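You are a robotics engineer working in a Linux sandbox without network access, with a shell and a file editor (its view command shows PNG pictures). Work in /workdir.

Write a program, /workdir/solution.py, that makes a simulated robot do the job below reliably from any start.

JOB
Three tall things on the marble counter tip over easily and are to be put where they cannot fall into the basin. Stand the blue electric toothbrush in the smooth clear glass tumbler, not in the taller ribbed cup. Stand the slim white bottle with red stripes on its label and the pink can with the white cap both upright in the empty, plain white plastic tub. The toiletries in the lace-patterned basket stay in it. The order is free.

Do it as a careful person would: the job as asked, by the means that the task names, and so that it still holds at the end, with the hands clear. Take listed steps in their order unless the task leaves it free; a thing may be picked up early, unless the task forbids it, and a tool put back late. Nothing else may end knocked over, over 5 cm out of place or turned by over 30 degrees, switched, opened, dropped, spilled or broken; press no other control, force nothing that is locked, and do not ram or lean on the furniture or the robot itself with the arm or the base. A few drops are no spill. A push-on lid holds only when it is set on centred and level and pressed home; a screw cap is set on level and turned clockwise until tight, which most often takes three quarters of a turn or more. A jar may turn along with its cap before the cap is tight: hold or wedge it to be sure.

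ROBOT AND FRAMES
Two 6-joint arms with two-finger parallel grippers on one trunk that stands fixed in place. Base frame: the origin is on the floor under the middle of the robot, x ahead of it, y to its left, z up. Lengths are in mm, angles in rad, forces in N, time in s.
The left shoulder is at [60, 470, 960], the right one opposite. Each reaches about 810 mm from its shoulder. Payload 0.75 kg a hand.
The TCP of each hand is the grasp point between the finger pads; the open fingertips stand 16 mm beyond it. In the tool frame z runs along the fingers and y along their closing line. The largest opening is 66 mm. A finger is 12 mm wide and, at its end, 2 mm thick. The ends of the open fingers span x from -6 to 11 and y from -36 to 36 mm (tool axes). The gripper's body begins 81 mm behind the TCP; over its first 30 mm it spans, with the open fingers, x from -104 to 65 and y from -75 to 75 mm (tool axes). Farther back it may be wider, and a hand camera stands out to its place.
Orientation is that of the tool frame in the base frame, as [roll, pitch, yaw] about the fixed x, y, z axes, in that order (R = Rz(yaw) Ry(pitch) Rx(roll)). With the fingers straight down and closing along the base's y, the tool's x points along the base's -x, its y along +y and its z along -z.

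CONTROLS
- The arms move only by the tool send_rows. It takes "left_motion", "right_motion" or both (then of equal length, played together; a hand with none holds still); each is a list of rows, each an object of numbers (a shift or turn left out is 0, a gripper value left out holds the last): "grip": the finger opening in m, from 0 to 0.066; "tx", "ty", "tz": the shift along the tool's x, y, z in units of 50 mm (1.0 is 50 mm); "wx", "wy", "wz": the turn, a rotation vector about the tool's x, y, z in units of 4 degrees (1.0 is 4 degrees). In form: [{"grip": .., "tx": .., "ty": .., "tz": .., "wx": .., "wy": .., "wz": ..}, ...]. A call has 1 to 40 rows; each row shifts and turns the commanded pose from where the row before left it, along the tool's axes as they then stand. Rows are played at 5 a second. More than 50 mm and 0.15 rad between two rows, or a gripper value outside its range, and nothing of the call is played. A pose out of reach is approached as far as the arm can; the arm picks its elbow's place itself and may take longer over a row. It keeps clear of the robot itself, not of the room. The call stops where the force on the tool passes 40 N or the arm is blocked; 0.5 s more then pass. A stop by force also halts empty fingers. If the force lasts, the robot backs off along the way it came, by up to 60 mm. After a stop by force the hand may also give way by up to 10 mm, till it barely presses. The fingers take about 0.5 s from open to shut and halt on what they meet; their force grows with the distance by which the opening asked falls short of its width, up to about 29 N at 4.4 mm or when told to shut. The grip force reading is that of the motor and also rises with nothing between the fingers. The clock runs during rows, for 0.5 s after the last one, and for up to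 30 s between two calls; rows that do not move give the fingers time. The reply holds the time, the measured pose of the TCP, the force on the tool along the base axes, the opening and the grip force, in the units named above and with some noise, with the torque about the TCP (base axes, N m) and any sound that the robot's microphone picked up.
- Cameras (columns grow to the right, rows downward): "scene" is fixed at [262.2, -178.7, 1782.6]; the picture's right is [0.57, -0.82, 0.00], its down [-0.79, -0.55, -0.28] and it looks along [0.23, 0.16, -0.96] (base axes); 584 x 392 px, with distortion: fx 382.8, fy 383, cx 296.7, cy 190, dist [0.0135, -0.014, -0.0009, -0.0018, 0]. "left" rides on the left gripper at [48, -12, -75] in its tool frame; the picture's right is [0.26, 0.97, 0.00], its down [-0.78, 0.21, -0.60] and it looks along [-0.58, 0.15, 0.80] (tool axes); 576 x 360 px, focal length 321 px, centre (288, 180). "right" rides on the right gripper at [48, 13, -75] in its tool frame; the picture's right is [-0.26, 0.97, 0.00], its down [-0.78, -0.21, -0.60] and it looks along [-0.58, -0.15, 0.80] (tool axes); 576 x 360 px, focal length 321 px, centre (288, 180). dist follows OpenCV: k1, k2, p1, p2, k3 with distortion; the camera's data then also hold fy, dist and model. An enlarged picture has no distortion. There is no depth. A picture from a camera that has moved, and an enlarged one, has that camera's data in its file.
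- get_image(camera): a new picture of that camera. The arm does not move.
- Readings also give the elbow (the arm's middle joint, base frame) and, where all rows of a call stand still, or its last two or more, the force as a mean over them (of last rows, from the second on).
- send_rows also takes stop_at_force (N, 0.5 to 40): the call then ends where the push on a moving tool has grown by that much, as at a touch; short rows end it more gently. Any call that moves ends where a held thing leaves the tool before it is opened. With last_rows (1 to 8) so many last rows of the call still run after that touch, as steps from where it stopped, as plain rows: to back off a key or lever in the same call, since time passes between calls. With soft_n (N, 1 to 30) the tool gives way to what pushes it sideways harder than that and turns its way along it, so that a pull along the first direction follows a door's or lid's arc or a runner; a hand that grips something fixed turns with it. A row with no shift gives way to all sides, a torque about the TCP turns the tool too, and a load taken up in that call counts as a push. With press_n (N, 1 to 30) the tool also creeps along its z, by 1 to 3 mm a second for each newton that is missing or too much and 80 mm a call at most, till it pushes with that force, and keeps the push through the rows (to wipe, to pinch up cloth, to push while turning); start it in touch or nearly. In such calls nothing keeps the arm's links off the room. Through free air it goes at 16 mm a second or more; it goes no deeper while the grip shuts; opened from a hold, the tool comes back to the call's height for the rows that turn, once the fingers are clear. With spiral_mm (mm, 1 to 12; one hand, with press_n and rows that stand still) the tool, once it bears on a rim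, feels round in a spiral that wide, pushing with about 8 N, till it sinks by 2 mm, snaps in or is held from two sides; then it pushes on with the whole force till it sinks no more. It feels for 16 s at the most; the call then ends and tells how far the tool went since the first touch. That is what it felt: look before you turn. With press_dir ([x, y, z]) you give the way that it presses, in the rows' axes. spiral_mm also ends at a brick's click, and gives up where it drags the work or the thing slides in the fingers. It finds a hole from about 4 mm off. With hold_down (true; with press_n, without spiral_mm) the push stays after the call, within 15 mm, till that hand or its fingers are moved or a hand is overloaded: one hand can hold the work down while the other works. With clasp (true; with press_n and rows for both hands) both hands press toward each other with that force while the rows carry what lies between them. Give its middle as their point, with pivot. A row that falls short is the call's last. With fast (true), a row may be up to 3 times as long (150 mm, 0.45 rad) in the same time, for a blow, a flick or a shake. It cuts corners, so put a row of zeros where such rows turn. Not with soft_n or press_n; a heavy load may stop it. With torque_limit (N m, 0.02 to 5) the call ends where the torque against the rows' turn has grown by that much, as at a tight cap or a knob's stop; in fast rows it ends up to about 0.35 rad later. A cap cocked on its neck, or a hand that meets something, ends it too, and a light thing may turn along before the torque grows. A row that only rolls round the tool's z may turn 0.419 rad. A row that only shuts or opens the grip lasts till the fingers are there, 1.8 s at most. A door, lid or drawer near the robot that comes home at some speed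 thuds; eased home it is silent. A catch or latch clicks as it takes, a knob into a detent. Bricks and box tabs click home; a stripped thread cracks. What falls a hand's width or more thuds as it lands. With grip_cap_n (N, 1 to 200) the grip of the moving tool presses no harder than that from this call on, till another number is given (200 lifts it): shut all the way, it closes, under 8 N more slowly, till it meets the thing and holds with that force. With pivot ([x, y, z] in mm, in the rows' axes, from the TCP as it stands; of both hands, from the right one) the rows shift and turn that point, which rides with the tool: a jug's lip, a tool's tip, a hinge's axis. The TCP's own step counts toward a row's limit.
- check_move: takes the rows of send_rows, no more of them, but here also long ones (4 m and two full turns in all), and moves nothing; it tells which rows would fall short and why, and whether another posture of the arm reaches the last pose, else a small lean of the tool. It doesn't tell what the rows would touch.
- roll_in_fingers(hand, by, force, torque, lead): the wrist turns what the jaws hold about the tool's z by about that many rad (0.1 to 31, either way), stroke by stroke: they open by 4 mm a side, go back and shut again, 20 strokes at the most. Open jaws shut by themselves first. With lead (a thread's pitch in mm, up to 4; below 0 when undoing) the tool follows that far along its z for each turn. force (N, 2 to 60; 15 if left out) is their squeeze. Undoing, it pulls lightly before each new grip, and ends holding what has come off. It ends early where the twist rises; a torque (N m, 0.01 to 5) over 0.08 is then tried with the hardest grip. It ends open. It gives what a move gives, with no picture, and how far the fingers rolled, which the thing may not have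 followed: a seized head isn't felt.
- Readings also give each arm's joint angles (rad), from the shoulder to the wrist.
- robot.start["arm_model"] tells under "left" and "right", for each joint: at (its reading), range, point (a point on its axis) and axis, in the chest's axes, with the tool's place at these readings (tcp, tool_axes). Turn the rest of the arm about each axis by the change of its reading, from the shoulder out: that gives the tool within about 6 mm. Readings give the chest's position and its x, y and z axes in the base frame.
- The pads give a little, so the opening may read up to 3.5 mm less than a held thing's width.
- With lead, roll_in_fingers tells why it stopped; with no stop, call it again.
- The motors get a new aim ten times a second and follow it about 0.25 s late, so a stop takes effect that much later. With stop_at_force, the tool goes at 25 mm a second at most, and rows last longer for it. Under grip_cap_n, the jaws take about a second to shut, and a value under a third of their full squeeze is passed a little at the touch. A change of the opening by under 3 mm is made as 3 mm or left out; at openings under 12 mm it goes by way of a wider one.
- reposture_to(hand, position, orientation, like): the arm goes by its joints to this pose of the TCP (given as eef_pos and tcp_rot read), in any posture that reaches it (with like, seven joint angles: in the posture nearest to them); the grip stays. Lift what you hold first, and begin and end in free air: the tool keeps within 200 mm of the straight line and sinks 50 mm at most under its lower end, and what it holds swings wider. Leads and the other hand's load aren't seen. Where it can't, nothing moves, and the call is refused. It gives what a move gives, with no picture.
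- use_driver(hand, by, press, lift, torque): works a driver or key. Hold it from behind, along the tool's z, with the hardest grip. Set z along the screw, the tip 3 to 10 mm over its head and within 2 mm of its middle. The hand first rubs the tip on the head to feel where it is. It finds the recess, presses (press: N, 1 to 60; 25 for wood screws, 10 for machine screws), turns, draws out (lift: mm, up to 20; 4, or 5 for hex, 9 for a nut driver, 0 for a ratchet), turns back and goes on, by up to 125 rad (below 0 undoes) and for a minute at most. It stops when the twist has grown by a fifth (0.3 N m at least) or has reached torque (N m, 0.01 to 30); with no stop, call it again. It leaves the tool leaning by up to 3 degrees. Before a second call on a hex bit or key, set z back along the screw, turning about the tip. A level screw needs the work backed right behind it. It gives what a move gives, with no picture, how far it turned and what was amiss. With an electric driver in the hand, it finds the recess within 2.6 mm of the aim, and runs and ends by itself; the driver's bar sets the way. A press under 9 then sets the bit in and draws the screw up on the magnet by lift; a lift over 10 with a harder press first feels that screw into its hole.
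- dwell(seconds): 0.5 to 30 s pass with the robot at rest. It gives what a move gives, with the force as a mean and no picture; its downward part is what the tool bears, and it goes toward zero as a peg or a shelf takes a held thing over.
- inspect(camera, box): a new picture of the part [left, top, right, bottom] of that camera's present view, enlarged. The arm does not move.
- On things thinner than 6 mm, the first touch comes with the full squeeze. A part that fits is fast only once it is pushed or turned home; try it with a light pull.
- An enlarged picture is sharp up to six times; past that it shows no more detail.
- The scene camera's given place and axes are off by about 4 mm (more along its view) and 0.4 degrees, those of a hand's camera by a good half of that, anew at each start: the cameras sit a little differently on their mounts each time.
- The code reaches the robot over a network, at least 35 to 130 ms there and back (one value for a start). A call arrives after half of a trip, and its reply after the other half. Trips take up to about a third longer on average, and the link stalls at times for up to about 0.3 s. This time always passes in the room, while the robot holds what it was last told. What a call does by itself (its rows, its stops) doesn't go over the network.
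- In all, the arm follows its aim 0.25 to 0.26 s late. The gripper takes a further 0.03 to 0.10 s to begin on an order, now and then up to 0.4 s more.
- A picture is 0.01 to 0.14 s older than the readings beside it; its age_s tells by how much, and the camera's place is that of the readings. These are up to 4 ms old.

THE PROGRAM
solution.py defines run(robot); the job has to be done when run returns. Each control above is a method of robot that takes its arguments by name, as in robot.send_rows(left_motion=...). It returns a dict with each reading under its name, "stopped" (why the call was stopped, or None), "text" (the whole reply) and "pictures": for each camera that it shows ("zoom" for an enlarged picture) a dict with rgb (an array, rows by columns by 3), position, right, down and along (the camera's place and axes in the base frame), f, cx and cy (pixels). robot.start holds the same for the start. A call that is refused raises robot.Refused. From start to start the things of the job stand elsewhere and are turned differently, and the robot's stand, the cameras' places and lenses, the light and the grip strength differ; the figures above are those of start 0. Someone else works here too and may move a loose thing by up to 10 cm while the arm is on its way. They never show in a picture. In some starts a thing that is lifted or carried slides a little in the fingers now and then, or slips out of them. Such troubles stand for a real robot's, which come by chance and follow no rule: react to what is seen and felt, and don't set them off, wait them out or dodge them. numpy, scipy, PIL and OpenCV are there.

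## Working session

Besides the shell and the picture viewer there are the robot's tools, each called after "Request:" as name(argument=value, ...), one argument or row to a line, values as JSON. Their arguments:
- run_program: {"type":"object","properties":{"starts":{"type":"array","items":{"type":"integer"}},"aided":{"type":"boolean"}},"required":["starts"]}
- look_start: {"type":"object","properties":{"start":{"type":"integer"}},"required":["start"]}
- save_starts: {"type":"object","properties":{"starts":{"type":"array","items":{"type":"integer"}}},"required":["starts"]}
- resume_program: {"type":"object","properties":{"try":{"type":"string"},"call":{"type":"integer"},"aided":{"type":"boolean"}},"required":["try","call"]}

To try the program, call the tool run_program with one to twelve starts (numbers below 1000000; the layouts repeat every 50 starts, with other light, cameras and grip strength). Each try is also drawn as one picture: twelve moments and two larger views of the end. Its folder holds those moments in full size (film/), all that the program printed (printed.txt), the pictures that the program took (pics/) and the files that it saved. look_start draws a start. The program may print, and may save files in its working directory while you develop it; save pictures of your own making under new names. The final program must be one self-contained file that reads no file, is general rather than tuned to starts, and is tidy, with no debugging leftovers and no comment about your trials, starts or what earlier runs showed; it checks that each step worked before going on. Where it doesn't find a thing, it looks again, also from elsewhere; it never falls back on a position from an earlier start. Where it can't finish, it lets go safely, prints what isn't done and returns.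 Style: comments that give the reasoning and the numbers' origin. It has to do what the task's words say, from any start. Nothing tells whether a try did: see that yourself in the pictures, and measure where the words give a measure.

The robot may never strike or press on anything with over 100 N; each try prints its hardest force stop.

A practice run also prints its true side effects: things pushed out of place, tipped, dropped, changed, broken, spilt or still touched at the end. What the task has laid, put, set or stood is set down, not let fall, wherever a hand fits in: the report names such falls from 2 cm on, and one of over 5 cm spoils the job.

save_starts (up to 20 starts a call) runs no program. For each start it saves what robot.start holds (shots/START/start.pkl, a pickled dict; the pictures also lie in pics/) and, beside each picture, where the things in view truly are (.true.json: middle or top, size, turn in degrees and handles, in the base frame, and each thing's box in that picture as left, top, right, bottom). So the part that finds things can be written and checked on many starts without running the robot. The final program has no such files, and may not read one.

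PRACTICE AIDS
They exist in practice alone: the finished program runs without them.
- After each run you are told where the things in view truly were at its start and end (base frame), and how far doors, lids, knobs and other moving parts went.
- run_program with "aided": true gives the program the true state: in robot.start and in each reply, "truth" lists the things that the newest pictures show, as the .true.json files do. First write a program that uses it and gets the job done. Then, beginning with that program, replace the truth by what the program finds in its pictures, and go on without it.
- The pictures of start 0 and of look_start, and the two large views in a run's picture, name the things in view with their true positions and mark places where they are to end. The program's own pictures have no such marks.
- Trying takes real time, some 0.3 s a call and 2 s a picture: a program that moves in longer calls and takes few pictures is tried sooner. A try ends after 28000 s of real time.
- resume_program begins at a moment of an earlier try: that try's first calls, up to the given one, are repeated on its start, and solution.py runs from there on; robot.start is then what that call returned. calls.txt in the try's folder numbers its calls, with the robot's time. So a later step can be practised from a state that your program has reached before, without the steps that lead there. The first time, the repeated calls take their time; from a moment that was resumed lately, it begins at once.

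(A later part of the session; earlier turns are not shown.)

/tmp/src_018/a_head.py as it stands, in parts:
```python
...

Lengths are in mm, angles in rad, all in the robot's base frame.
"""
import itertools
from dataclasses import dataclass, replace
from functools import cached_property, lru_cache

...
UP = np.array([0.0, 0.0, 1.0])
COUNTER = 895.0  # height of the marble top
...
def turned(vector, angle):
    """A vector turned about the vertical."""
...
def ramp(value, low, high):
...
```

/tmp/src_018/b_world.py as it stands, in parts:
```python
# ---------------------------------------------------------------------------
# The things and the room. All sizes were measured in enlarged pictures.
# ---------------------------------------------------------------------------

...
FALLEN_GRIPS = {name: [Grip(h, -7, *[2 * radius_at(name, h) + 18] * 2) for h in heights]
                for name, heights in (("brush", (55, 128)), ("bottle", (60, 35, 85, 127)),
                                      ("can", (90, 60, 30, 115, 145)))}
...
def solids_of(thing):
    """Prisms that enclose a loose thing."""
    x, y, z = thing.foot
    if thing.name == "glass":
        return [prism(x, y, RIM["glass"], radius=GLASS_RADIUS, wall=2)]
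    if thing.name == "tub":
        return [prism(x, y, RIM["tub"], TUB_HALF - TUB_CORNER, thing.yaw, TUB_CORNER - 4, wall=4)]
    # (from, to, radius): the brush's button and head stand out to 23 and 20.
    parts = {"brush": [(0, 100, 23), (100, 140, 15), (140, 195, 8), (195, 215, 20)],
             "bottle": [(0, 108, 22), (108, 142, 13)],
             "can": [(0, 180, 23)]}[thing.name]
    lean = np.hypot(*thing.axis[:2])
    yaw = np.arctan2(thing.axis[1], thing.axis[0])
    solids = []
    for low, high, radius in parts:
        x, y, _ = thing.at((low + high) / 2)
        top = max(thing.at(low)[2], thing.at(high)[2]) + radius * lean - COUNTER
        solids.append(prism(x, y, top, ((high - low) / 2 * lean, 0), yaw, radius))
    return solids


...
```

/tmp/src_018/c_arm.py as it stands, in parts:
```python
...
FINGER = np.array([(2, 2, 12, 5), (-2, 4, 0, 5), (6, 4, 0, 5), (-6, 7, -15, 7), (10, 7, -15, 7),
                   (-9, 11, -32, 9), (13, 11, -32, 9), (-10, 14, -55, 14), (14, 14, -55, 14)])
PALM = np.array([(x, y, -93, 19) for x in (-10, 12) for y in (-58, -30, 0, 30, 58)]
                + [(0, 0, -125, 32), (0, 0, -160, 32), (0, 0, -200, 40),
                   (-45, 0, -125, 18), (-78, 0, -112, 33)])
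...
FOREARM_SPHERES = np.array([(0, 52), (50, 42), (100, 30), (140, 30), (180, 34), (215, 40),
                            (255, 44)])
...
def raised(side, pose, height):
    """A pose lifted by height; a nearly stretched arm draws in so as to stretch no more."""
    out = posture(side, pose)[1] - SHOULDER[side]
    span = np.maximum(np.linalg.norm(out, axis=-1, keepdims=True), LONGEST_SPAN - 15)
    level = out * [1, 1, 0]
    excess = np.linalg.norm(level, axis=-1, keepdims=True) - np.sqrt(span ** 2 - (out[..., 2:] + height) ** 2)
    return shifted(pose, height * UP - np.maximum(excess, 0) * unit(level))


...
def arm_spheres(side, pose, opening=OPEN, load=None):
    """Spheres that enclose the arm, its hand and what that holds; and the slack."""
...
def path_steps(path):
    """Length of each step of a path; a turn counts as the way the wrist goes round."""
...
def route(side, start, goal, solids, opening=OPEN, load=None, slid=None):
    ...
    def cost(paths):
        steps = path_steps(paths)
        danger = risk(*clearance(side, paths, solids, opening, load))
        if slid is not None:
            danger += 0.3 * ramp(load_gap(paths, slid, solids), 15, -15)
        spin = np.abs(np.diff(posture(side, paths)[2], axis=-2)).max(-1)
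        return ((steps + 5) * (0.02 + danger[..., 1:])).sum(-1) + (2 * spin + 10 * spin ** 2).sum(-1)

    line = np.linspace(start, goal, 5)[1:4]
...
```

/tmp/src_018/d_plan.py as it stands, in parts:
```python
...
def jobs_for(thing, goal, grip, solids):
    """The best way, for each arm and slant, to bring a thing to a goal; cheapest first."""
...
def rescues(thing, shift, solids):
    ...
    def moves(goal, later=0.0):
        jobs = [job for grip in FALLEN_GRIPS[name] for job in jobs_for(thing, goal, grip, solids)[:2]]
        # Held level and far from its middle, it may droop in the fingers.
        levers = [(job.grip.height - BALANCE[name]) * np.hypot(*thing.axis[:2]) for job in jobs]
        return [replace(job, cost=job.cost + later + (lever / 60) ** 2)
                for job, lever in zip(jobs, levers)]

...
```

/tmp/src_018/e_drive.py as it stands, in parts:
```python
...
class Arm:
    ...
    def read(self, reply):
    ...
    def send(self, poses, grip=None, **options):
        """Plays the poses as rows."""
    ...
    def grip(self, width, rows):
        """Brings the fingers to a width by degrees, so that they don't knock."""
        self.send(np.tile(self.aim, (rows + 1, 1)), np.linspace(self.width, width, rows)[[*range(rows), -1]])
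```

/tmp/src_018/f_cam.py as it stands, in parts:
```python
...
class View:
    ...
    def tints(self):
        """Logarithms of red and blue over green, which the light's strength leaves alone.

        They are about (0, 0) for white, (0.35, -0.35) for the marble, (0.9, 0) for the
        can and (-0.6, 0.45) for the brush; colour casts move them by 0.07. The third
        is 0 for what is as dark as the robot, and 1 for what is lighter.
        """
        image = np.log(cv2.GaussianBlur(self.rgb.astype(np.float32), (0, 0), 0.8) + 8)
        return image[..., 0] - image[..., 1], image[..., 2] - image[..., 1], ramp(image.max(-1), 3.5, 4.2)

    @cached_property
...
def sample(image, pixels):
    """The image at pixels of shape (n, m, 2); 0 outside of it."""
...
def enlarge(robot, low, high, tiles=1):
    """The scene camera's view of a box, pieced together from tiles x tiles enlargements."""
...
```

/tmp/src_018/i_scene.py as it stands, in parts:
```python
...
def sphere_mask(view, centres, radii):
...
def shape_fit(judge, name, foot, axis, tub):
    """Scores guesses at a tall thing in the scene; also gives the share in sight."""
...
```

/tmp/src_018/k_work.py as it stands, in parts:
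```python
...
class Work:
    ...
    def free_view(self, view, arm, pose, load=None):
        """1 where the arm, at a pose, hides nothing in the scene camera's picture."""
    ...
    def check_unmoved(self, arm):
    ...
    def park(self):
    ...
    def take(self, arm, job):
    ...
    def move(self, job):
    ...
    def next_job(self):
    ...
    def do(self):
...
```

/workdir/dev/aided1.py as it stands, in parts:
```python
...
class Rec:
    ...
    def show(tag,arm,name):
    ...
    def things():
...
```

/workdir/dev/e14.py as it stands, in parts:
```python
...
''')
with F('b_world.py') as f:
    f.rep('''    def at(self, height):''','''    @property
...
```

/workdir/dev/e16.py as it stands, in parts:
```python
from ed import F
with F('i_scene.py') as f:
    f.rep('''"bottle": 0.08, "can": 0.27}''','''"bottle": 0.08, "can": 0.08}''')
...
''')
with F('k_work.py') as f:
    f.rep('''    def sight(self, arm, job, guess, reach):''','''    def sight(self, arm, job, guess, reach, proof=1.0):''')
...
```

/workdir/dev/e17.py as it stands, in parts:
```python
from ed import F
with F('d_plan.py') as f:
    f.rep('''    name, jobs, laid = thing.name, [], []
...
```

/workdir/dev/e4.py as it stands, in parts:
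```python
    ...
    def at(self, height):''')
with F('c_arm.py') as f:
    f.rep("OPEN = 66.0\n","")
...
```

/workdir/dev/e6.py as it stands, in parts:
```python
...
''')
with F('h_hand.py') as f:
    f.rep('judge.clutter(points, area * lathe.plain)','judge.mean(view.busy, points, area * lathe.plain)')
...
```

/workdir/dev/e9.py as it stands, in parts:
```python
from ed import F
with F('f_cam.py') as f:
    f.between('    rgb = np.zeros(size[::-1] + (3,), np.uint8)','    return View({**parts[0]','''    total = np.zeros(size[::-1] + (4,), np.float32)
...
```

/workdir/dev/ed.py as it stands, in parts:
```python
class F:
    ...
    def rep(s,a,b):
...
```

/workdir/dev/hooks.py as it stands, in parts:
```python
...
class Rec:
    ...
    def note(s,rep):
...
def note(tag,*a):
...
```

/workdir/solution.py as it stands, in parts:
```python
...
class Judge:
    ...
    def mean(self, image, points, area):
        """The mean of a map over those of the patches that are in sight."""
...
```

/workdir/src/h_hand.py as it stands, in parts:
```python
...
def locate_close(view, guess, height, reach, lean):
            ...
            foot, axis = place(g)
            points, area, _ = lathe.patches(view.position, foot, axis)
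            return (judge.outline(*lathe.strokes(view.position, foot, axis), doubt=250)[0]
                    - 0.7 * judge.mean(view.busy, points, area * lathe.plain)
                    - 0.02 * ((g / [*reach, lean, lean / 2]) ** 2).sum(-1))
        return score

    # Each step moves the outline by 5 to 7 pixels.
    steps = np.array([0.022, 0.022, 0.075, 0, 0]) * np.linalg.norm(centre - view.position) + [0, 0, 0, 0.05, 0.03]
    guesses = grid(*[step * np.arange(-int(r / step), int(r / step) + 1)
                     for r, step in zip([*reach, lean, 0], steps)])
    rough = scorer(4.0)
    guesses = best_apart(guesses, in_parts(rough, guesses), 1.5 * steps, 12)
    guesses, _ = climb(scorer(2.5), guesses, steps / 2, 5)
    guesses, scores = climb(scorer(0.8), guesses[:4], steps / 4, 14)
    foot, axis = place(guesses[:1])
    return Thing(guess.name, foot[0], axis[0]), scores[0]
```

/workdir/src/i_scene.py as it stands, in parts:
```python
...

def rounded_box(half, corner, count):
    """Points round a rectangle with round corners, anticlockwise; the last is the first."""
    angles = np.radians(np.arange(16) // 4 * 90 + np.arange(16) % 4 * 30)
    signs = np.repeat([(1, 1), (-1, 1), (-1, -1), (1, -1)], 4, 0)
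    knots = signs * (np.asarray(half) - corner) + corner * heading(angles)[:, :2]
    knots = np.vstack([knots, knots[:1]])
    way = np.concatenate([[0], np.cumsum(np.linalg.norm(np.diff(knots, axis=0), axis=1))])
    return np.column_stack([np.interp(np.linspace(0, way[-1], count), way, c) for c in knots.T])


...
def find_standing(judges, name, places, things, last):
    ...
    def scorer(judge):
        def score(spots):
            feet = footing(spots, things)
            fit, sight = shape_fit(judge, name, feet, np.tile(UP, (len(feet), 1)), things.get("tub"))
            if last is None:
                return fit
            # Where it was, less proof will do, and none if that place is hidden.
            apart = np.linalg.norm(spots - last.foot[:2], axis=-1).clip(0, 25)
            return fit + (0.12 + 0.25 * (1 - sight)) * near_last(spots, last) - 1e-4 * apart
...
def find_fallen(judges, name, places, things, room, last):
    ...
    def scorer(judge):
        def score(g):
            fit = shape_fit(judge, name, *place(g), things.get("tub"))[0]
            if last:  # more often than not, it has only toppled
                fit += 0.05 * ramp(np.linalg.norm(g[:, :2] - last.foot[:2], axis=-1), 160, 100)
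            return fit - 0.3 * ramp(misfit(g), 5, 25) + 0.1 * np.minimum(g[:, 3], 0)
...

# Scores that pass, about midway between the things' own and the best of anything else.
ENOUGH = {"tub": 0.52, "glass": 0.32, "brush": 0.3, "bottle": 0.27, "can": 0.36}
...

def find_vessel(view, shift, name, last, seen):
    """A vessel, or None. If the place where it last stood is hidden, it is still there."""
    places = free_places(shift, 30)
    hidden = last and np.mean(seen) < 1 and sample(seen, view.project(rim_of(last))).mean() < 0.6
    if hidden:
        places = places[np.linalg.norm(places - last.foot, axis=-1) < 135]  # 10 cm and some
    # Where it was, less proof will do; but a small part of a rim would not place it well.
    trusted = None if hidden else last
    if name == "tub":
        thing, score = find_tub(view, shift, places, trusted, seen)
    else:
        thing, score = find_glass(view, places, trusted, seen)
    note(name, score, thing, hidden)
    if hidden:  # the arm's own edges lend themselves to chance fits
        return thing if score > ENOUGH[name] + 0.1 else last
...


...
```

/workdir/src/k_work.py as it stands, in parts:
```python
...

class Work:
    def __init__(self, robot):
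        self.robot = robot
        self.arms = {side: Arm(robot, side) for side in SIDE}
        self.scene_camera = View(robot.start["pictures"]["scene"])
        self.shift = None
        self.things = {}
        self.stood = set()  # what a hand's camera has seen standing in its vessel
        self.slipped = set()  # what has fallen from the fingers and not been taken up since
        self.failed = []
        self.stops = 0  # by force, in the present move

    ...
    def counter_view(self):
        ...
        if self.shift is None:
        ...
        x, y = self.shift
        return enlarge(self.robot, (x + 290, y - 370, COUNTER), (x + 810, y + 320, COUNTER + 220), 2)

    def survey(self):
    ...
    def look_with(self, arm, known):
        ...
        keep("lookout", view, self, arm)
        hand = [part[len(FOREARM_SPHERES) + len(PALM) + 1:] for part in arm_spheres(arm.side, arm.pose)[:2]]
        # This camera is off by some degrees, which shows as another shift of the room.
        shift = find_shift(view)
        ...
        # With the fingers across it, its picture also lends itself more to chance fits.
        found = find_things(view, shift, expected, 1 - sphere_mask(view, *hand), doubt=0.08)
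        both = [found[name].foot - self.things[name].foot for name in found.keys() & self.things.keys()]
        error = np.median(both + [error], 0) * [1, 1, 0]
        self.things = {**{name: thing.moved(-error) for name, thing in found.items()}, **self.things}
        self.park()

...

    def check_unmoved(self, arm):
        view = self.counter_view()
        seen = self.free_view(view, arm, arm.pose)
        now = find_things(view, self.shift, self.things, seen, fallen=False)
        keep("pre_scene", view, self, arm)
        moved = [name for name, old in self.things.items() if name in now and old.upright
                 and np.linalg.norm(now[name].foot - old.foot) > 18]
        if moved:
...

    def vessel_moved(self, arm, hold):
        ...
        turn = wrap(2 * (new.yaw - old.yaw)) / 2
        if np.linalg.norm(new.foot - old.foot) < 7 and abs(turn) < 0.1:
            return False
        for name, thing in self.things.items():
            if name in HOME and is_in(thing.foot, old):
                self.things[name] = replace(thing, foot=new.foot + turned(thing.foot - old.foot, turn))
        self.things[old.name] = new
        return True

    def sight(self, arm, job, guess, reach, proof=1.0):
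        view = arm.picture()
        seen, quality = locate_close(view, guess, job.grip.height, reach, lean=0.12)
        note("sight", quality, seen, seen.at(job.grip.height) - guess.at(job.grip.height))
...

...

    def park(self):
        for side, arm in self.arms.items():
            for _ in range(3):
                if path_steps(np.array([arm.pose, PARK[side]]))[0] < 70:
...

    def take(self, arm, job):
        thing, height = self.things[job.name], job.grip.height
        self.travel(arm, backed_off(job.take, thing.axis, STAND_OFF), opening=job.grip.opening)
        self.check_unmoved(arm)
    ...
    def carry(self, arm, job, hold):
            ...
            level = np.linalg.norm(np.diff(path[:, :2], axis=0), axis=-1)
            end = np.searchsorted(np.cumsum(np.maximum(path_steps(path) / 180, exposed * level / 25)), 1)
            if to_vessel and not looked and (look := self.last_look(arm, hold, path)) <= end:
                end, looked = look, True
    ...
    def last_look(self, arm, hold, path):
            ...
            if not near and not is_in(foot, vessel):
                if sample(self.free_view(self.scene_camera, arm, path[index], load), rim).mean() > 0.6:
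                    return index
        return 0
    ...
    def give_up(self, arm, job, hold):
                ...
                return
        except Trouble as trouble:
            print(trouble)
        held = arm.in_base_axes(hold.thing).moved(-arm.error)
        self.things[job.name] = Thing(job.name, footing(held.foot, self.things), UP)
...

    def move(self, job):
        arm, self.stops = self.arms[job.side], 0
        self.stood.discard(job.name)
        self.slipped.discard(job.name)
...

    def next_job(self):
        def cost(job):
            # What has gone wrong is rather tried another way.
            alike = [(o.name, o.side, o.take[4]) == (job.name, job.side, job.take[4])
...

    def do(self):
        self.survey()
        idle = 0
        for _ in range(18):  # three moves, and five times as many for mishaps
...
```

```bash
cd /workdir/dev; cat > e_tidy.py <<'E'
from ed import F
with F('a_head.py') as f:
    f.rep('''Lengths are in mm, angles in rad, all in the robot's base frame.
"""''','''The program goes round one loop until it sees all three standing in their vessels:

1. With the arms parked, it finds the things by fitting their shapes to an enlarged
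   picture of the scene camera; a hand's camera looks for what that does not show.
2. It plans the order, the arm and the grips against a model of the room and the arms.
3. It steers the fingers round one thing by the hand's camera, carries it with a look
   at the hold and at the vessel on the way, and lowers it until it is borne.

Where a step fails, the thing is stood on free marble and the loop begins anew. A thing
that has fallen over is stood up first.

Lengths are in mm, angles in rad, all in the robot's base frame.
"""''')
    f.rep('cached_property, lru_cache','cached_property')
with F('b_world.py') as f:
    f.rep('''    x, y, z = thing.foot
''','''    x, y, _ = thing.foot
''')
with F('c_arm.py') as f:
    f.rep('''    excess = np.linalg.norm(level, axis=-1, keepdims=True) - np.sqrt(span ** 2 - (out[..., 2:] + height) ** 2)
''','''    allowed = np.sqrt(span ** 2 - (out[..., 2:] + height) ** 2)
    excess = np.linalg.norm(level, axis=-1, keepdims=True) - allowed
''')
    f.rep('''        return ((steps + 5) * (0.02 + danger[..., 1:])).sum(-1) + (2 * spin + 10 * spin ** 2).sum(-1)
''','''        return ((steps + 5) * (0.02 + danger[..., 1:]) + 2 * spin + 10 * spin ** 2).sum(-1)
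''')
with F('d_plan.py') as f:
    f.rep('''        jobs = [job for grip in FALLEN_GRIPS[name] for job in jobs_for(thing, goal, grip, solids)[:2]]
''','''        jobs = [job for grip in FALLEN_GRIPS[name]
                for job in jobs_for(thing, goal, grip, solids)[:2]]
''')
with F('e_drive.py') as f:
    f.rep('''        self.send(np.tile(self.aim, (rows + 1, 1)), np.linspace(self.width, width, rows)[[*range(rows), -1]])
''','''        widths = [*np.linspace(self.width, width, rows), width]
        self.send(np.tile(self.aim, (len(widths), 1)), widths)
''')
with F('f_cam.py') as f:
    f.rep('''        return image[..., 0] - image[..., 1], image[..., 2] - image[..., 1], ramp(image.max(-1), 3.5, 4.2)
''','''        red, green, blue = np.moveaxis(image, -1, 0)
        return red - green, blue - green, ramp(image.max(-1), 3.5, 4.2)
''')
with F('h_hand.py') as f:
    f.rep('''    steps = np.array([0.022, 0.022, 0.075, 0, 0]) * np.linalg.norm(centre - view.position) + [0, 0, 0, 0.05, 0.03]
''','''    distance = np.linalg.norm(centre - view.position)
    steps = np.array([0.022 * distance, 0.022 * distance, 0.075 * distance, 0.05, 0.03])
''')
with F('i_scene.py') as f:
    f.rep('''            fit, sight = shape_fit(judge, name, feet, np.tile(UP, (len(feet), 1)), things.get("tub"))
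''','''            axes = np.tile(UP, (len(feet), 1))
            fit, sight = shape_fit(judge, name, feet, axes, things.get("tub"))
''')
    f.rep('''            if last:  # more often than not, it has only toppled
''','''            if last:  # what topples lies within its own length of where it stood
''')
    i=f.s.index('# Scores that pass'); j=f.s.index('def find_vessel')
    block=f.s[i:j]; f.s=f.s[:i]+f.s[j:]
    f.rep('''# ---------------------------------------------------------------------------

def rounded_box''','''# ---------------------------------------------------------------------------

'''+block+'def rounded_box')
    f.rep("# Scores that pass, about midway between the things' own and the best of anything else.",
          "# Scores that pass: about midway between a thing's own and the best of what else is in view.")
with F('k_work.py') as f:
    f.rep('''        return enlarge(self.robot, (x + 290, y - 370, COUNTER), (x + 810, y + 320, COUNTER + 220), 2)
''','''        low, high = (x + 290, y - 370, COUNTER), (x + 810, y + 320, COUNTER + 220)
        return enlarge(self.robot, low, high, tiles=2)
''')
    f.rep('''        hand = [part[len(FOREARM_SPHERES) + len(PALM) + 1:] for part in arm_spheres(arm.side, arm.pose)[:2]]
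''','''        fingers = [part[-2 * len(FINGER):] for part in arm_spheres(arm.side, arm.pose)[:2]]
''')
    f.rep('sphere_mask(view, *hand)','sphere_mask(view, *fingers)')
    f.rep('''        both = [found[name].foot - self.things[name].foot for name in found.keys() & self.things.keys()]
        error = np.median(both + [error], 0) * [1, 1, 0]
        self.things = {**{name: thing.moved(-error) for name, thing in found.items()}, **self.things}
''','''        # What both cameras show tells that error better still.
        errors = [found[name].foot - self.things[name].foot for name in found if name in self.things]
        error = np.median(errors + [error], 0) * [1, 1, 0]
        for name, thing in found.items():
            self.things.setdefault(name, thing.moved(-error))
'''.replace("errors = [found[name].foot - self.things[name].foot for name in found if name in self.things]","errors = [found[name].foot - old.foot for name, old in self.things.items() if name in found]"))
    f.rep('''                self.things[name] = replace(thing, foot=new.foot + turned(thing.foot - old.foot, turn))
''','''                foot = new.foot + turned(thing.foot - old.foot, turn)
                self.things[name] = replace(thing, foot=foot)
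''')
    f.rep('''            end = np.searchsorted(np.cumsum(np.maximum(path_steps(path) / 180, exposed * level / 25)), 1)
''','''            legs = np.cumsum(np.maximum(path_steps(path) / 180, exposed * level / 25))
            end = np.searchsorted(legs, 1)
''')
    f.rep('''                if sample(self.free_view(self.scene_camera, arm, path[index], load), rim).mean() > 0.6:
''','''                seen = self.free_view(self.scene_camera, arm, path[index], load)
                if sample(seen, rim).mean() > 0.6:
''')
    f.rep('''        except Trouble as trouble:
            note("TROUBLE " + str(trouble), 0, None)
''','''        except Trouble as trouble:
            note("TROUBLE " + str(trouble), 0, None)
''')
    f.rep('''    def check_unmoved(self, arm):
''','''    def check_unmoved(self, arm):
        """Looks whether all still stands where it did, as someone else works here too."""
''')
    f.rep('''        moved = [name for name, old in self.things.items() if name in now and old.upright
''','''        # The open fingers and the hand's camera allow for a shift of up to 18 mm.
        moved = [name for name, old in self.things.items() if name in now and old.upright
''')
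    f.rep('''        if np.linalg.norm(new.foot - old.foot) < 7 and abs(turn) < 0.1:
            return False
''','''        if np.linalg.norm(new.foot - old.foot) < 7 and abs(turn) < 0.1:
            return False  # a half-hidden rim is not placed any better than that
''')
    f.rep('''    def sight(self, arm, job, guess, reach, proof=1.0):
''','''    def sight(self, arm, job, guess, reach, proof=1.0):
        """The job's thing as the hand's camera shows it, within reach of a guess."""
''')
    f.rep('''    def park(self):
''','''    def park(self):
        """Takes both arms out of the scene camera's view of the counter."""
''')
    f.rep('''    def take(self, arm, job):
''','''    def take(self, arm, job):
        """Grips the job's thing, and checks by the fingers' opening that it has it."""
''')
    f.rep('''    def move(self, job):
''','''    def move(self, job):
        """Does one job from the take to a look at the thing standing free at its goal."""
''')
    f.rep('''    def next_job(self):
''','''    def next_job(self):
        """The best move to make now, or None if there is none."""
''')
    f.rep('''    def do(self):
''','''    def do(self):
        """Moves and looks by turns. With no move to make, it looks three times before it ends."""
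''')
    f.rep('''class Work:
    def __init__''','''class Work:
    """The job, and what is known of the room while it goes on."""

    def __init__''')
    f.rep('''        self.shift = None
        self.things = {}
''','''        self.shift = None  # of the room against the robot
        self.things = {}  # by name, as the scene camera has them
''')
    f.rep('''        self.failed = []
''','''        self.failed = []  # the jobs that went wrong
''')
    f.s=f.s.rstrip('\n')+'\n'
E
python e_tidy.py; cd ..; python - <<'E'
import glob
fs=sorted(glob.glob('src/[a-z]_*.py'))
for f in fs:
    s=open(f).read().rstrip('\n')+'\n'
    open(f,'w').write(s+('\n\n' if f!=fs[-1] else ''))
E
python dev/build.py final; python dev/lint.py; grep -n -B3 -A3 'except Trouble' solution.py | head -120
```

```text
1892 lines
1495-        """Adds what a hand's camera finds of the missing things."""
1496-        try:
1497-            self.travel(arm, LOOKOUT[arm.side])
1498:        except Trouble:
1499-            return
1500-        view = arm.picture()
1501-        fingers = [part[-2 * len(FINGER):] for part in arm_spheres(arm.side, arm.pose)[:2]]
--
1689-            width = 2 * radius_at(job.name, height)
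1690-            if not max(width - 8, EMPTY) < arm.width < width + 9:
1691-                raise Trouble(f"the fingers did not close on the {job.name}")
1692:        except Trouble:
1693-            self.withdraw(arm, thing, job.grip.opening)
1694-            raise
1695-        return hold
--
1793-                    self.rise(arm, under_hover)
1794-                self.set_down(arm, self.aside(job), hold)
1795-                return
1796:        except Trouble as trouble:
1797-            print(trouble)
1798-        held = arm.in_base_axes(hold.thing).moved(-arm.error)
1799-        self.things[job.name] = Thing(job.name, footing(held.foot, self.things), UP)
--
1818-            if hold.slide > 8 and in_vessel(job.goal) and self.failures(job.name) < 2:
1819-                raise Trouble(f"the {job.name} slid in the fingers")
1820-            left = self.set_down(arm, job, hold)
1821:        except Trouble:
1822-            self.give_up(arm, job, hold)
1823-            raise
1824-        seen = self.sight(arm, job, left, (20, 12, 20))
--
1876-            try:
1877-                if job:
1878-                    self.move(job)
1879:            except Trouble as trouble:
1880-                print(f"{trouble}; looking again")
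1881-                self.failed.append(job)
1882-                if isinstance(trouble, Unseen):
```

Request:
run_program(
  starts=[112,113,114,115,116,117,118,119,120,121,122,124],
)

```text
start 112: the program ran to its end; ended at 232 s after 144 calls; force stops 0; side effects: none; picture: runs/019_start112/film.png
truly, at the start (base frame, mm): electric toothbrush middle [479.0, -229.0, 1002.0], turned -114.0 degrees; tooth glass top [594.0, -240.0, 907.0], turned 136.0 degrees; colour developer bottle middle [488.0, 136.0, 966.0], turned -11.0 degrees; white plastic tub top [441.0, -115.0, 899.0], turned -101.0 degrees; hair mousse can middle [586.0, -63.0, 985.0], turned 95.0 degrees; electric toothbrush head middle [468.0, -224.0, 1103.0], turned to -0.0 degrees (shut 0.0, open 360.0); electric toothbrush button middle [461.0, -221.0, 985.0], slid to -0.0 (shut 0.0, open 4.0); white plastic tub middle [441.0, -115.0, 934.0], turned -101.0 degrees; tooth glass middle [594.0, -240.0, 941.0], turned 136.0 degrees; hair gel tube middle [712.0, 14.0, 1015.0], turned -135.0 degrees; deodorant stick middle [714.0, 93.0, 985.0], turned -110.0 degrees
truly, at the end (base frame, mm): electric toothbrush middle [592.0, -240.0, 1014.0], turned -121.0 degrees; colour developer bottle middle [417.0, -100.0, 970.0], turned -48.0 degrees; hair mousse can middle [472.0, -135.0, 989.0], turned 95.0 degrees; white plastic tub middle [441.0, -115.0, 934.0], turned -101.0 degrees
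truly, parts that move: electric toothbrush head turns from 0 (shut) to 360 (open) degrees: -0 at the start, -0 to -0 on the way, 0 at the end; electric toothbrush button slides from 0 (shut) to 4 (open) mm: -0 at the start, -0 to -0 on the way, -0 at the end; basin hot tap turns from 0 (shut) to 180 (open) degrees: 0 at the start, 0 to 0 on the way, 0 at the end; basin plug rod slides from 0 (shut) to 20 (open) mm: -0 at the start, -0 to -0 on the way, -0 at the end

start 113: the program ran to its end; ended at 216 s after 144 calls; force stops 0; side effects: none; picture: runs/019_start113/film.png
truly, at the start (base frame, mm): electric toothbrush middle [459.0, -79.0, 1002.0], turned -31.0 degrees; tooth glass top [552.0, -147.0, 907.0], turned -49.0 degrees; colour developer bottle middle [525.0, 200.0, 966.0], turned 163.0 degrees; white plastic tub top [488.0, 52.0, 899.0], turned 179.0 degrees; hair mousse can middle [596.0, -9.0, 985.0], turned 102.0 degrees; electric toothbrush head middle [453.0, -89.0, 1103.0], turned to 0.0 degrees (shut 0.0, open 360.0); white plastic tub middle [488.0, 52.0, 934.0], turned 179.0 degrees; electric toothbrush button middle [449.0, -96.0, 985.0], slid to -0.0 (shut 0.0, open 4.0); tooth glass middle [552.0, -147.0, 941.0], turned -49.0 degrees
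truly, at the end (base frame, mm): electric toothbrush middle [551.0, -148.0, 1014.0], turned -39.0 degrees; colour developer bottle middle [478.0, 87.0, 970.0], turned 126.0 degrees; white plastic tub top [488.0, 52.0, 899.0], turned 179.0 degrees; hair mousse can middle [498.0, 17.0, 989.0], turned 111.0 degrees; electric toothbrush head middle [544.0, -157.0, 1115.0], turned to -0.0 degrees (shut 0.0, open 360.0); white plastic tub middle [488.0, 52.0, 934.0], turned 179.0 degrees; electric toothbrush button middle [539.0, -163.0, 997.0], slid to -0.0 (shut 0.0, open 4.0)
truly, parts that move: electric toothbrush head turns from 0 (shut) to 360 (open) degrees: 0 at the start, 0 to 0 on the way, -0 at the end; electric toothbrush button slides from 0 (shut) to 4 (open) mm: -0 at the start, -0 to -0 on the way, -0 at the end; basin hot tap turns from 0 (shut) to 180 (open) degrees: 0 at the start, 0 to 0 on the way, 0 at the end; basin plug rod slides from 0 (shut) to 20 (open) mm: -0 at the start, -0 to -0 on the way, -0 at the end
the bottle is not before the fingers; looking again

start 114: the program ran to its end; ended at 310 s after 204 calls; force stops 0; side effects: none; picture: runs/019_start114/film.png
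truly, at the start (base frame, mm): electric toothbrush middle [385.0, -126.0, 1002.0], turned -84.0 degrees; tooth glass top [510.0, -161.0, 907.0], turned -113.0 degrees; colour developer bottle middle [504.0, 118.0, 966.0], turned 37.0 degrees; white plastic tub top [500.0, -20.0, 899.0], turned 180.0 degrees; hair mousse can middle [613.0, -53.0, 985.0], turned 169.0 degrees; electric toothbrush head middle [373.0, -127.0, 1103.0], turned to -0.0 degrees (shut 0.0, open 360.0); electric toothbrush button middle [366.0, -128.0, 985.0], slid to -0.0 (shut 0.0, open 4.0); white plastic tub middle [500.0, -20.0, 934.0], turned 180.0 degrees; tooth glass middle [510.0, -161.0, 941.0], turned -113.0 degrees
truly, at the end (base frame, mm): electric toothbrush middle [511.0, -164.0, 1014.0], turned -84.0 degrees; tooth glass top [510.0, -161.0, 907.0], turned -113.0 degrees; colour developer bottle middle [485.0, 11.0, 970.0], turned 22.0 degrees; white plastic tub top [500.0, -20.0, 899.0], turned 180.0 degrees; hair mousse can middle [514.0, -45.0, 989.0], turned -177.0 degrees; electric toothbrush head middle [500.0, -165.0, 1115.0], turned to 0.0 degrees (shut 0.0, open 360.0); electric toothbrush button middle [492.0, -166.0, 997.0], slid to -0.0 (shut 0.0, open 4.0); tooth glass middle [510.0, -161.0, 941.0], turned -113.0 degrees
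truly, parts that move: electric toothbrush head turns from 0 (shut) to 360 (open) degrees: -0 at the start, -0 to -0 on the way, 0 at the end; electric toothbrush button slides from 0 (shut) to 4 (open) mm: -0 at the start, -0 to -0 on the way, -0 at the end; basin hot tap turns from 0 (shut) to 180 (open) degrees: 0 at the start, 0 to 0 on the way, 0 at the end; basin plug slides from 0 (shut) to 8 (open) mm: 8 at the start, 8 to 8 on the way, 8 at the end; basin plug rod slides from 0 (shut) to 20 (open) mm: -0 at the start, -0 to -0 on the way, -0 at the end
the can slid in the fingers; looking again
the can slid in the fingers; looking again

start 115: the program ran to its end; ended at 347 s after 213 calls; force stops 0; side effects: none; picture: runs/019_start115/film.png
truly, at the start (base frame, mm): electric toothbrush middle [497.0, -159.0, 1002.0], turned -156.0 degrees; tooth glass top [594.0, -184.0, 907.0], turned 146.0 degrees; colour developer bottle middle [595.0, 217.0, 966.0], turned -113.0 degrees; white plastic tub top [500.0, 18.0, 899.0], turned 139.0 degrees; hair mousse can middle [635.0, -60.0, 985.0], turned -163.0 degrees; electric toothbrush head middle [492.0, -148.0, 1103.0], turned to -0.0 degrees (shut 0.0, open 360.0); electric toothbrush button middle [489.0, -142.0, 985.0], slid to -0.0 (shut 0.0, open 4.0); white plastic tub middle [500.0, 18.0, 934.0], turned 139.0 degrees; tooth glass middle [594.0, -184.0, 941.0], turned 146.0 degrees
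truly, at the end (base frame, mm): electric toothbrush middle [592.0, -184.0, 1014.0], turned -156.0 degrees; colour developer bottle middle [459.0, 2.0, 970.0], turned -140.0 degrees; white plastic tub top [500.0, 18.0, 899.0], turned 139.0 degrees; hair mousse can middle [518.0, 22.0, 989.0], turned -120.0 degrees
truly, parts that move: electric toothbrush head turns from 0 (shut) to 360 (open) degrees: -0 at the start, -0 to -0 on the way, -0 at the end; electric toothbrush button slides from 0 (shut) to 4 (open) mm: -0 at the start, -0 to -0 on the way, -0 at the end; basin hot tap turns from 0 (shut) to 180 (open) degrees: 0 at the start, 0 to 0 on the way, 0 at the end
the can slid in the fingers; looking again
the can slid in the fingers; looking again

start 116: the program ran to its end; ended at 222 s after 145 calls; force stops 0; side effects: none; picture: runs/019_start116/film.png
truly, at the start (base frame, mm): electric toothbrush middle [523.0, -113.0, 1002.0], turned 169.0 degrees; colour developer bottle middle [533.0, 242.0, 966.0], turned -62.0 degrees; white plastic tub top [478.0, 17.0, 899.0], turned -87.0 degrees; hair mousse can middle [605.0, 81.0, 985.0], turned 3.0 degrees; electric toothbrush head middle [525.0, -101.0, 1103.0], turned to -0.0 degrees (shut 0.0, open 360.0); electric toothbrush button middle [527.0, -94.0, 985.0], slid to -0.0 (shut 0.0, open 4.0); white plastic tub middle [478.0, 17.0, 934.0], turned -87.0 degrees; tooth glass middle [600.0, -110.0, 941.0], turned 180.0 degrees
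truly, at the end (base frame, mm): electric toothbrush middle [601.0, -108.0, 1014.0], turned 169.0 degrees; colour developer bottle middle [449.0, 33.0, 970.0], turned -95.0 degrees; hair mousse can middle [512.0, 1.0, 989.0], turned -12.0 degrees; white plastic tub middle [478.0, 16.0, 934.0], turned -87.0 degrees
truly, parts that move: electric toothbrush head turns from 0 (shut) to 360 (open) degrees: -0 at the start, -0 to -0 on the way, 0 at the end; electric toothbrush button slides from 0 (shut) to 4 (open) mm: -0 at the start, -0 to -0 on the way, -0 at the end; basin hot tap turns from 0 (shut) to 180 (open) degrees: 0 at the start, 0 to 0 on the way, 0 at the end

start 117: the program ran to its end; ended at 373 s after 238 calls; force stops 0; side effects: none; picture: runs/019_start117/film.png
truly, at the start (base frame, mm): electric toothbrush middle [438.0, -202.0, 1002.0], turned -41.0 degrees; tooth glass top [536.0, -188.0, 907.0], turned -88.0 degrees; colour developer bottle middle [598.0, 136.0, 966.0], turned 37.0 degrees; white plastic tub top [452.0, -39.0, 899.0], turned 58.0 degrees; hair mousse can middle [613.0, -27.0, 985.0], turned -78.0 degrees; white plastic tub middle [452.0, -39.0, 934.0], turned 58.0 degrees; electric toothbrush head middle [430.0, -211.0, 1103.0], turned to -0.0 degrees (shut 0.0, open 360.0); electric toothbrush button middle [425.0, -217.0, 985.0], slid to -0.0 (shut 0.0, open 4.0); washing machine power key middle [222.0, -779.0, 768.0], slid to -0.0 (shut 0.0, open 4.0); tooth glass middle [536.0, -188.0, 941.0], turned -88.0 degrees
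truly, at the end (base frame, mm): electric toothbrush middle [532.0, -190.0, 1014.0], turned -46.0 degrees; colour developer bottle middle [422.0, -34.0, 970.0], turned 20.0 degrees; white plastic tub top [452.0, -39.0, 899.0], turned 58.0 degrees; hair mousse can middle [488.0, -41.0, 989.0], turned -82.0 degrees; electric toothbrush head middle [524.0, -199.0, 1115.0], turned to 50.7 degrees (shut 0.0, open 360.0); white plastic tub middle [452.0, -39.0, 934.0], turned 58.0 degrees; electric toothbrush button middle [519.0, -204.0, 997.0], slid to -0.0 (shut 0.0, open 4.0)
truly, parts that move: electric toothbrush head turns from 0 (shut) to 360 (open) degrees: -0 at the start, -0 to 50.7 on the way, 50.7 at the end; electric toothbrush button slides from 0 (shut) to 4 (open) mm: -0 at the start, -0 to -0 on the way, -0 at the end; washing machine power key slides from 0 (shut) to 4 (open) mm: -0 at the start, -0 to -0 on the way, -0 at the end; basin hot tap turns from 0 (shut) to 180 (open) degrees: 0 at the start, 0 to 0 on the way, 0 at the end; basin plug slides from 0 (shut) to 8 (open) mm: 8 at the start, 8 to 8 on the way, 8 at the end; basin plug rod slides from 0 (shut) to 20 (open) mm: -0 at the start, -0 to -0 on the way, -0 at the end
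the brush slid in the fingers; looking again
the can slid in the fingers; looking again
the right arm was stopped: stopped in row 8 (right hand): the held thing left the tool; the commanded pose is now the measured one; looking again

start 118: the program ran to its end; ended at 237 s after 151 calls; force stops 0; side effects: none; picture: runs/019_start118/film.png
truly, at the start (base frame, mm): electric toothbrush middle [526.0, -219.0, 1002.0], turned 87.0 degrees; tooth glass top [599.0, -245.0, 907.0], turned 1.0 degrees; colour developer bottle middle [548.0, 102.0, 966.0], turned 126.0 degrees; white plastic tub top [482.0, -105.0, 899.0], turned 97.0 degrees; hair mousse can middle [706.0, -152.0, 985.0], turned -77.0 degrees; white plastic tub middle [482.0, -105.0, 934.0], turned 97.0 degrees; washing machine power key middle [221.0, -879.0, 768.0], slid to -0.0 (shut 0.0, open 4.0); washing machine half load key middle [181.0, -879.0, 768.0], slid to -0.0 (shut 0.0, open 4.0); electric toothbrush head middle [538.0, -220.0, 1103.0], turned to 0.0 degrees (shut 0.0, open 360.0); electric toothbrush button middle [545.0, -220.0, 985.0], slid to -0.0 (shut 0.0, open 4.0); deodorant stick middle [714.0, 43.0, 985.0], turned -110.0 degrees
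truly, at the end (base frame, mm): electric toothbrush middle [599.0, -247.0, 1014.0], turned 79.0 degrees; colour developer bottle middle [513.0, -84.0, 970.0], turned 79.0 degrees; white plastic tub top [482.0, -105.0, 899.0], turned 97.0 degrees; hair mousse can middle [458.0, -121.0, 989.0], turned -70.0 degrees; white plastic tub middle [482.0, -105.0, 934.0], turned 97.0 degrees
truly, parts that move: washing machine power key slides from 0 (shut) to 4 (open) mm: -0 at the start, -0 to -0 on the way, -0 at the end; washing machine half load key slides from 0 (shut) to 4 (open) mm: -0 at the start, -0 to -0 on the way, -0 at the end; electric toothbrush head turns from 0 (shut) to 360 (open) degrees: 0 at the start, 0 to 0 on the way, 0 at the end; electric toothbrush button slides from 0 (shut) to 4 (open) mm: -0 at the start, -0 to -0 on the way, -0 at the end

start 119: the program ran to its end; ended at 324 s after 202 calls; force stops 0; side effects: none; picture: runs/019_start119/film.png
truly, at the start (base frame, mm): electric toothbrush middle [399.0, -92.0, 1002.0], turned 104.0 degrees; tooth glass top [501.0, -101.0, 907.0], turned -32.0 degrees; colour developer bottle middle [577.0, 269.0, 966.0], turned -89.0 degrees; white plastic tub top [488.0, 74.0, 899.0], turned 152.0 degrees; hair mousse can middle [613.0, -17.0, 985.0], turned -102.0 degrees; electric toothbrush head middle [411.0, -89.0, 1103.0], turned to 0.0 degrees (shut 0.0, open 360.0); white plastic tub middle [488.0, 74.0, 934.0], turned 152.0 degrees; tooth glass middle [501.0, -101.0, 941.0], turned -32.0 degrees; hair colour box middle [635.0, -995.0, 972.0], turned -172.0 degrees
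truly, at the end (base frame, mm): electric toothbrush middle [503.0, -99.0, 1014.0], turned 102.0 degrees; tooth glass top [501.0, -101.0, 907.0], turned -32.0 degrees; colour developer bottle middle [463.0, 51.0, 970.0], turned -86.0 degrees; hair mousse can middle [516.0, 92.0, 989.0], turned -94.0 degrees; electric toothbrush head middle [514.0, -96.0, 1115.0], turned to -61.5 degrees (shut 0.0, open 360.0); tooth glass middle [501.0, -101.0, 941.0], turned -32.0 degrees; white plastic tub middle [488.0, 74.0, 934.0], turned 152.0 degrees
truly, parts that move: electric toothbrush head turns from 0 (shut) to 360 (open) degrees: 0 at the start, -61.8 to 0 on the way, -61.5 at the end; electric toothbrush button slides from 0 (shut) to 4 (open) mm: -0 at the start, -0 to -0 on the way, -0 at the end; basin hot tap turns from 0 (shut) to 180 (open) degrees: 0 at the start, 0 to 0 on the way, 0 at the end
the can slid in the fingers; looking again
the brush is not before the fingers; looking again
the left arm was stopped: stopped in row 5 (left hand): the held thing left the tool; the commanded pose is now the measured one; looking again

start 120: the program ran to its end; ended at 256 s after 157 calls; force stops 0; side effects: none; picture: runs/019_start120/film.png
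truly, at the start (base frame, mm): electric toothbrush middle [517.0, -86.0, 1002.0], turned -176.0 degrees; tooth glass top [600.0, -110.0, 907.0], turned -180.0 degrees; colour developer bottle middle [506.0, 180.0, 966.0], turned 0.0 degrees; white plastic tub top [513.0, 62.0, 899.0], turned 79.0 degrees; hair mousse can middle [684.0, -74.0, 985.0], turned 37.0 degrees; electric toothbrush head middle [516.0, -74.0, 1103.0], turned to 0.0 degrees (shut 0.0, open 360.0); white plastic tub middle [513.0, 62.0, 934.0], turned 79.0 degrees; washing machine half load key middle [182.0, -729.0, 768.0], slid to -0.0 (shut 0.0, open 4.0); hair colour box middle [635.0, -995.0, 972.0], turned -172.0 degrees; tooth glass middle [600.0, -110.0, 941.0], turned -180.0 degrees
truly, at the end (base frame, mm): electric toothbrush middle [603.0, -109.0, 1014.0], turned -170.0 degrees; colour developer bottle middle [549.0, 69.0, 970.0], turned -7.0 degrees; white plastic tub top [513.0, 62.0, 899.0], turned 79.0 degrees; hair mousse can middle [478.0, 65.0, 989.0], turned 32.0 degrees; door thumb turn middle [-267.0, -309.0, 1007.0], turned to -0.0 degrees (shut 0.0, open 90.0)
truly, parts that move: electric toothbrush head turns from 0 (shut) to 360 (open) degrees: 0 at the start, 0 to 0 on the way, 0 at the end; washing machine half load key slides from 0 (shut) to 4 (open) mm: -0 at the start, -0 to -0 on the way, -0 at the end; door thumb turn turns from 0 (shut) to 90 (open) degrees: -0 at the start, -0 to -0 on the way, -0 at the end; electric toothbrush button slides from 0 (shut) to 4 (open) mm: -0 at the start, -0 to -0 on the way, -0 at the end; basin hot tap turns from 0 (shut) to 180 (open) degrees: 0 at the start, 0 to 0 on the way, 0 at the end

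start 121: the program ran to its end; ended at 247 s after 147 calls; force stops 0; side effects: none; picture: runs/019_start121/film.png
truly, at the start (base frame, mm): electric toothbrush middle [437.0, -147.0, 1002.0], turned 44.0 degrees; tooth glass top [572.0, -178.0, 907.0], turned 175.0 degrees; colour developer bottle middle [610.0, 254.0, 966.0], turned 150.0 degrees; white plastic tub top [488.0, -16.0, 899.0], turned -20.0 degrees; hair mousse can middle [684.0, -71.0, 985.0], turned 56.0 degrees; electric toothbrush head middle [445.0, -156.0, 1103.0], turned to -0.0 degrees (shut 0.0, open 360.0); electric toothbrush button middle [450.0, -161.0, 985.0], slid to -0.0 (shut 0.0, open 4.0); white plastic tub middle [488.0, -16.0, 934.0], turned -20.0 degrees; tooth glass middle [572.0, -178.0, 941.0], turned 175.0 degrees
truly, at the end (base frame, mm): electric toothbrush middle [569.0, -177.0, 1014.0], turned 35.0 degrees; tooth glass top [572.0, -178.0, 907.0], turned 175.0 degrees; colour developer bottle middle [505.0, 10.0, 970.0], turned 94.0 degrees; white plastic tub top [488.0, -16.0, 899.0], turned -20.0 degrees; hair mousse can middle [474.0, -51.0, 989.0], turned 25.0 degrees
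truly, parts that move: electric toothbrush head turns from 0 (shut) to 360 (open) degrees: -0 at the start, -0 to -0 on the way, 0 at the end; electric toothbrush button slides from 0 (shut) to 4 (open) mm: -0 at the start, -0 to -0 on the way, -0 at the end; basin hot tap turns from 0 (shut) to 180 (open) degrees: 0 at the start, 0 to 0 on the way, 0 at the end; basin plug slides from 0 (shut) to 8 (open) mm: 8 at the start, 8 to 8 on the way, 8 at the end; basin plug rod slides from 0 (shut) to 20 (open) mm: -0 at the start, -0 to -0 on the way, -0 at the end

start 122: the program ran to its end; ended at 216 s after 147 calls; force stops 0; side effects: none; picture: runs/019_start122/film.png
truly, at the start (base frame, mm): electric toothbrush middle [382.0, -191.0, 1002.0], turned -46.0 degrees; tooth glass top [535.0, -258.0, 907.0], turned 28.0 degrees; colour developer bottle middle [533.0, 55.0, 966.0], turned -128.0 degrees; white plastic tub top [508.0, -64.0, 899.0], turned -94.0 degrees; hair mousse can middle [638.0, -145.0, 985.0], turned -118.0 degrees; electric toothbrush head middle [373.0, -200.0, 1103.0], turned to 0.0 degrees (shut 0.0, open 360.0); electric toothbrush button middle [368.0, -205.0, 985.0], slid to -0.0 (shut 0.0, open 4.0); tooth glass middle [535.0, -258.0, 941.0], turned 28.0 degrees; white plastic tub middle [508.0, -64.0, 934.0], turned -94.0 degrees; hair gel tube middle [712.0, 14.0, 1015.0], turned -135.0 degrees; deodorant stick middle [714.0, 93.0, 985.0], turned -110.0 degrees
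truly, at the end (base frame, mm): electric toothbrush middle [530.0, -258.0, 1014.0], turned -69.0 degrees; tooth glass top [535.0, -258.0, 907.0], turned 28.0 degrees; colour developer bottle middle [482.0, -56.0, 970.0], turned -144.0 degrees; hair mousse can middle [542.0, -80.0, 989.0], turned -110.0 degrees; electric toothbrush head middle [519.0, -262.0, 1115.0], turned to 0.0 degrees (shut 0.0, open 360.0); electric toothbrush button middle [512.0, -264.0, 997.0], slid to -0.0 (shut 0.0, open 4.0); white plastic tub middle [508.0, -64.0, 934.0], turned -94.0 degrees
truly, parts that move: electric toothbrush head turns from 0 (shut) to 360 (open) degrees: 0 at the start, 0 to 0 on the way, 0 at the end; electric toothbrush button slides from 0 (shut) to 4 (open) mm: -0 at the start, -0 to -0 on the way, -0 at the end; basin hot tap turns from 0 (shut) to 180 (open) degrees: 0 at the start, 0 to 0 on the way, 0 at the end; basin plug rod slides from 0 (shut) to 20 (open) mm: -0 at the start, -0 to -0 on the way, -0 at the end

start 124: the program ran to its end; ended at 228 s after 152 calls; force stops 0; side effects: none; picture: runs/019_start124/film.png
truly, at the start (base frame, mm): electric toothbrush middle [408.0, -196.0, 1002.0], turned -107.0 degrees; tooth glass top [566.0, -220.0, 907.0], turned -121.0 degrees; colour developer bottle middle [628.0, 136.0, 966.0], turned -81.0 degrees; white plastic tub top [437.0, -78.0, 899.0], turned -94.0 degrees; hair mousse can middle [704.0, -195.0, 985.0], turned -12.0 degrees; electric toothbrush head middle [396.0, -193.0, 1103.0], turned to -0.0 degrees (shut 0.0, open 360.0); electric toothbrush button middle [389.0, -190.0, 985.0], slid to -0.0 (shut 0.0, open 4.0); white plastic tub middle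 [437.0, -78.0, 934.0], turned -94.0 degrees; tooth glass middle [566.0, -220.0, 941.0], turned -121.0 degrees; hair gel tube middle [712.0, 14.0, 1015.0], turned -135.0 degrees; deodorant stick middle [714.0, 93.0, 985.0], turned -110.0 degrees
truly, at the end (base frame, mm): electric toothbrush middle [566.0, -218.0, 1014.0], turned -115.0 degrees; colour developer bottle middle [409.0, -67.0, 970.0], turned -119.0 degrees; white plastic tub top [437.0, -78.0, 899.0], turned -94.0 degrees; hair mousse can middle [468.0, -98.0, 989.0], turned -42.0 degrees; white plastic tub middle [437.0, -78.0, 934.0], turned -94.0 degrees; electric toothbrush head middle [555.0, -213.0, 1115.0], turned to -0.0 degrees (shut 0.0, open 360.0); electric toothbrush button middle [548.0, -210.0, 997.0], slid to -0.0 (shut 0.0, open 4.0)
truly, parts that move: electric toothbrush head turns from 0 (shut) to 360 (open) degrees: -0 at the start, -0 to -0 on the way, -0 at the end; electric toothbrush button slides from 0 (shut) to 4 (open) mm: -0 at the start, -0 to -0 on the way, -0 at the end; basin hot tap turns from 0 (shut) to 180 (open) degrees: 0 at the start, 0 to 0 on the way, 0 at the end; basin plug slides from 0 (shut) to 8 (open) mm: 8 at the start, 8 to 8 on the way, 8 at the end; basin plug rod slides from 0 (shut) to 20 (open) mm: -0 at the start, -0 to -0 on the way, -0 at the end
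```

```bash
cd /workdir/runs; ls 019_start117 019_start117/pics | head -30; grep -n -i -B12 -A8 'left the tool' 019_start117/calls.txt | cut -c1-220; echo; grep -n -i -B12 -A8 'left the tool' 019_start119/calls.txt | cut -c1-220
```

```text
019_start117:
calls.txt
film
film.png
pics
printed.txt
solution.py

019_start117/pics:
000_left.json
000_left.png
000_right.json
000_right.png
000_scene.json
000_scene.png
006_zoom.json
006_zoom.png
007_zoom.json
007_zoom.png
009_zoom.json
009_zoom.png
010_zoom.json
010_zoom.png
013_zoom.json
013_zoom.png
014_zoom.json
014_zoom.png
015_zoom.json
015_zoom.png
016_zoom.json
```

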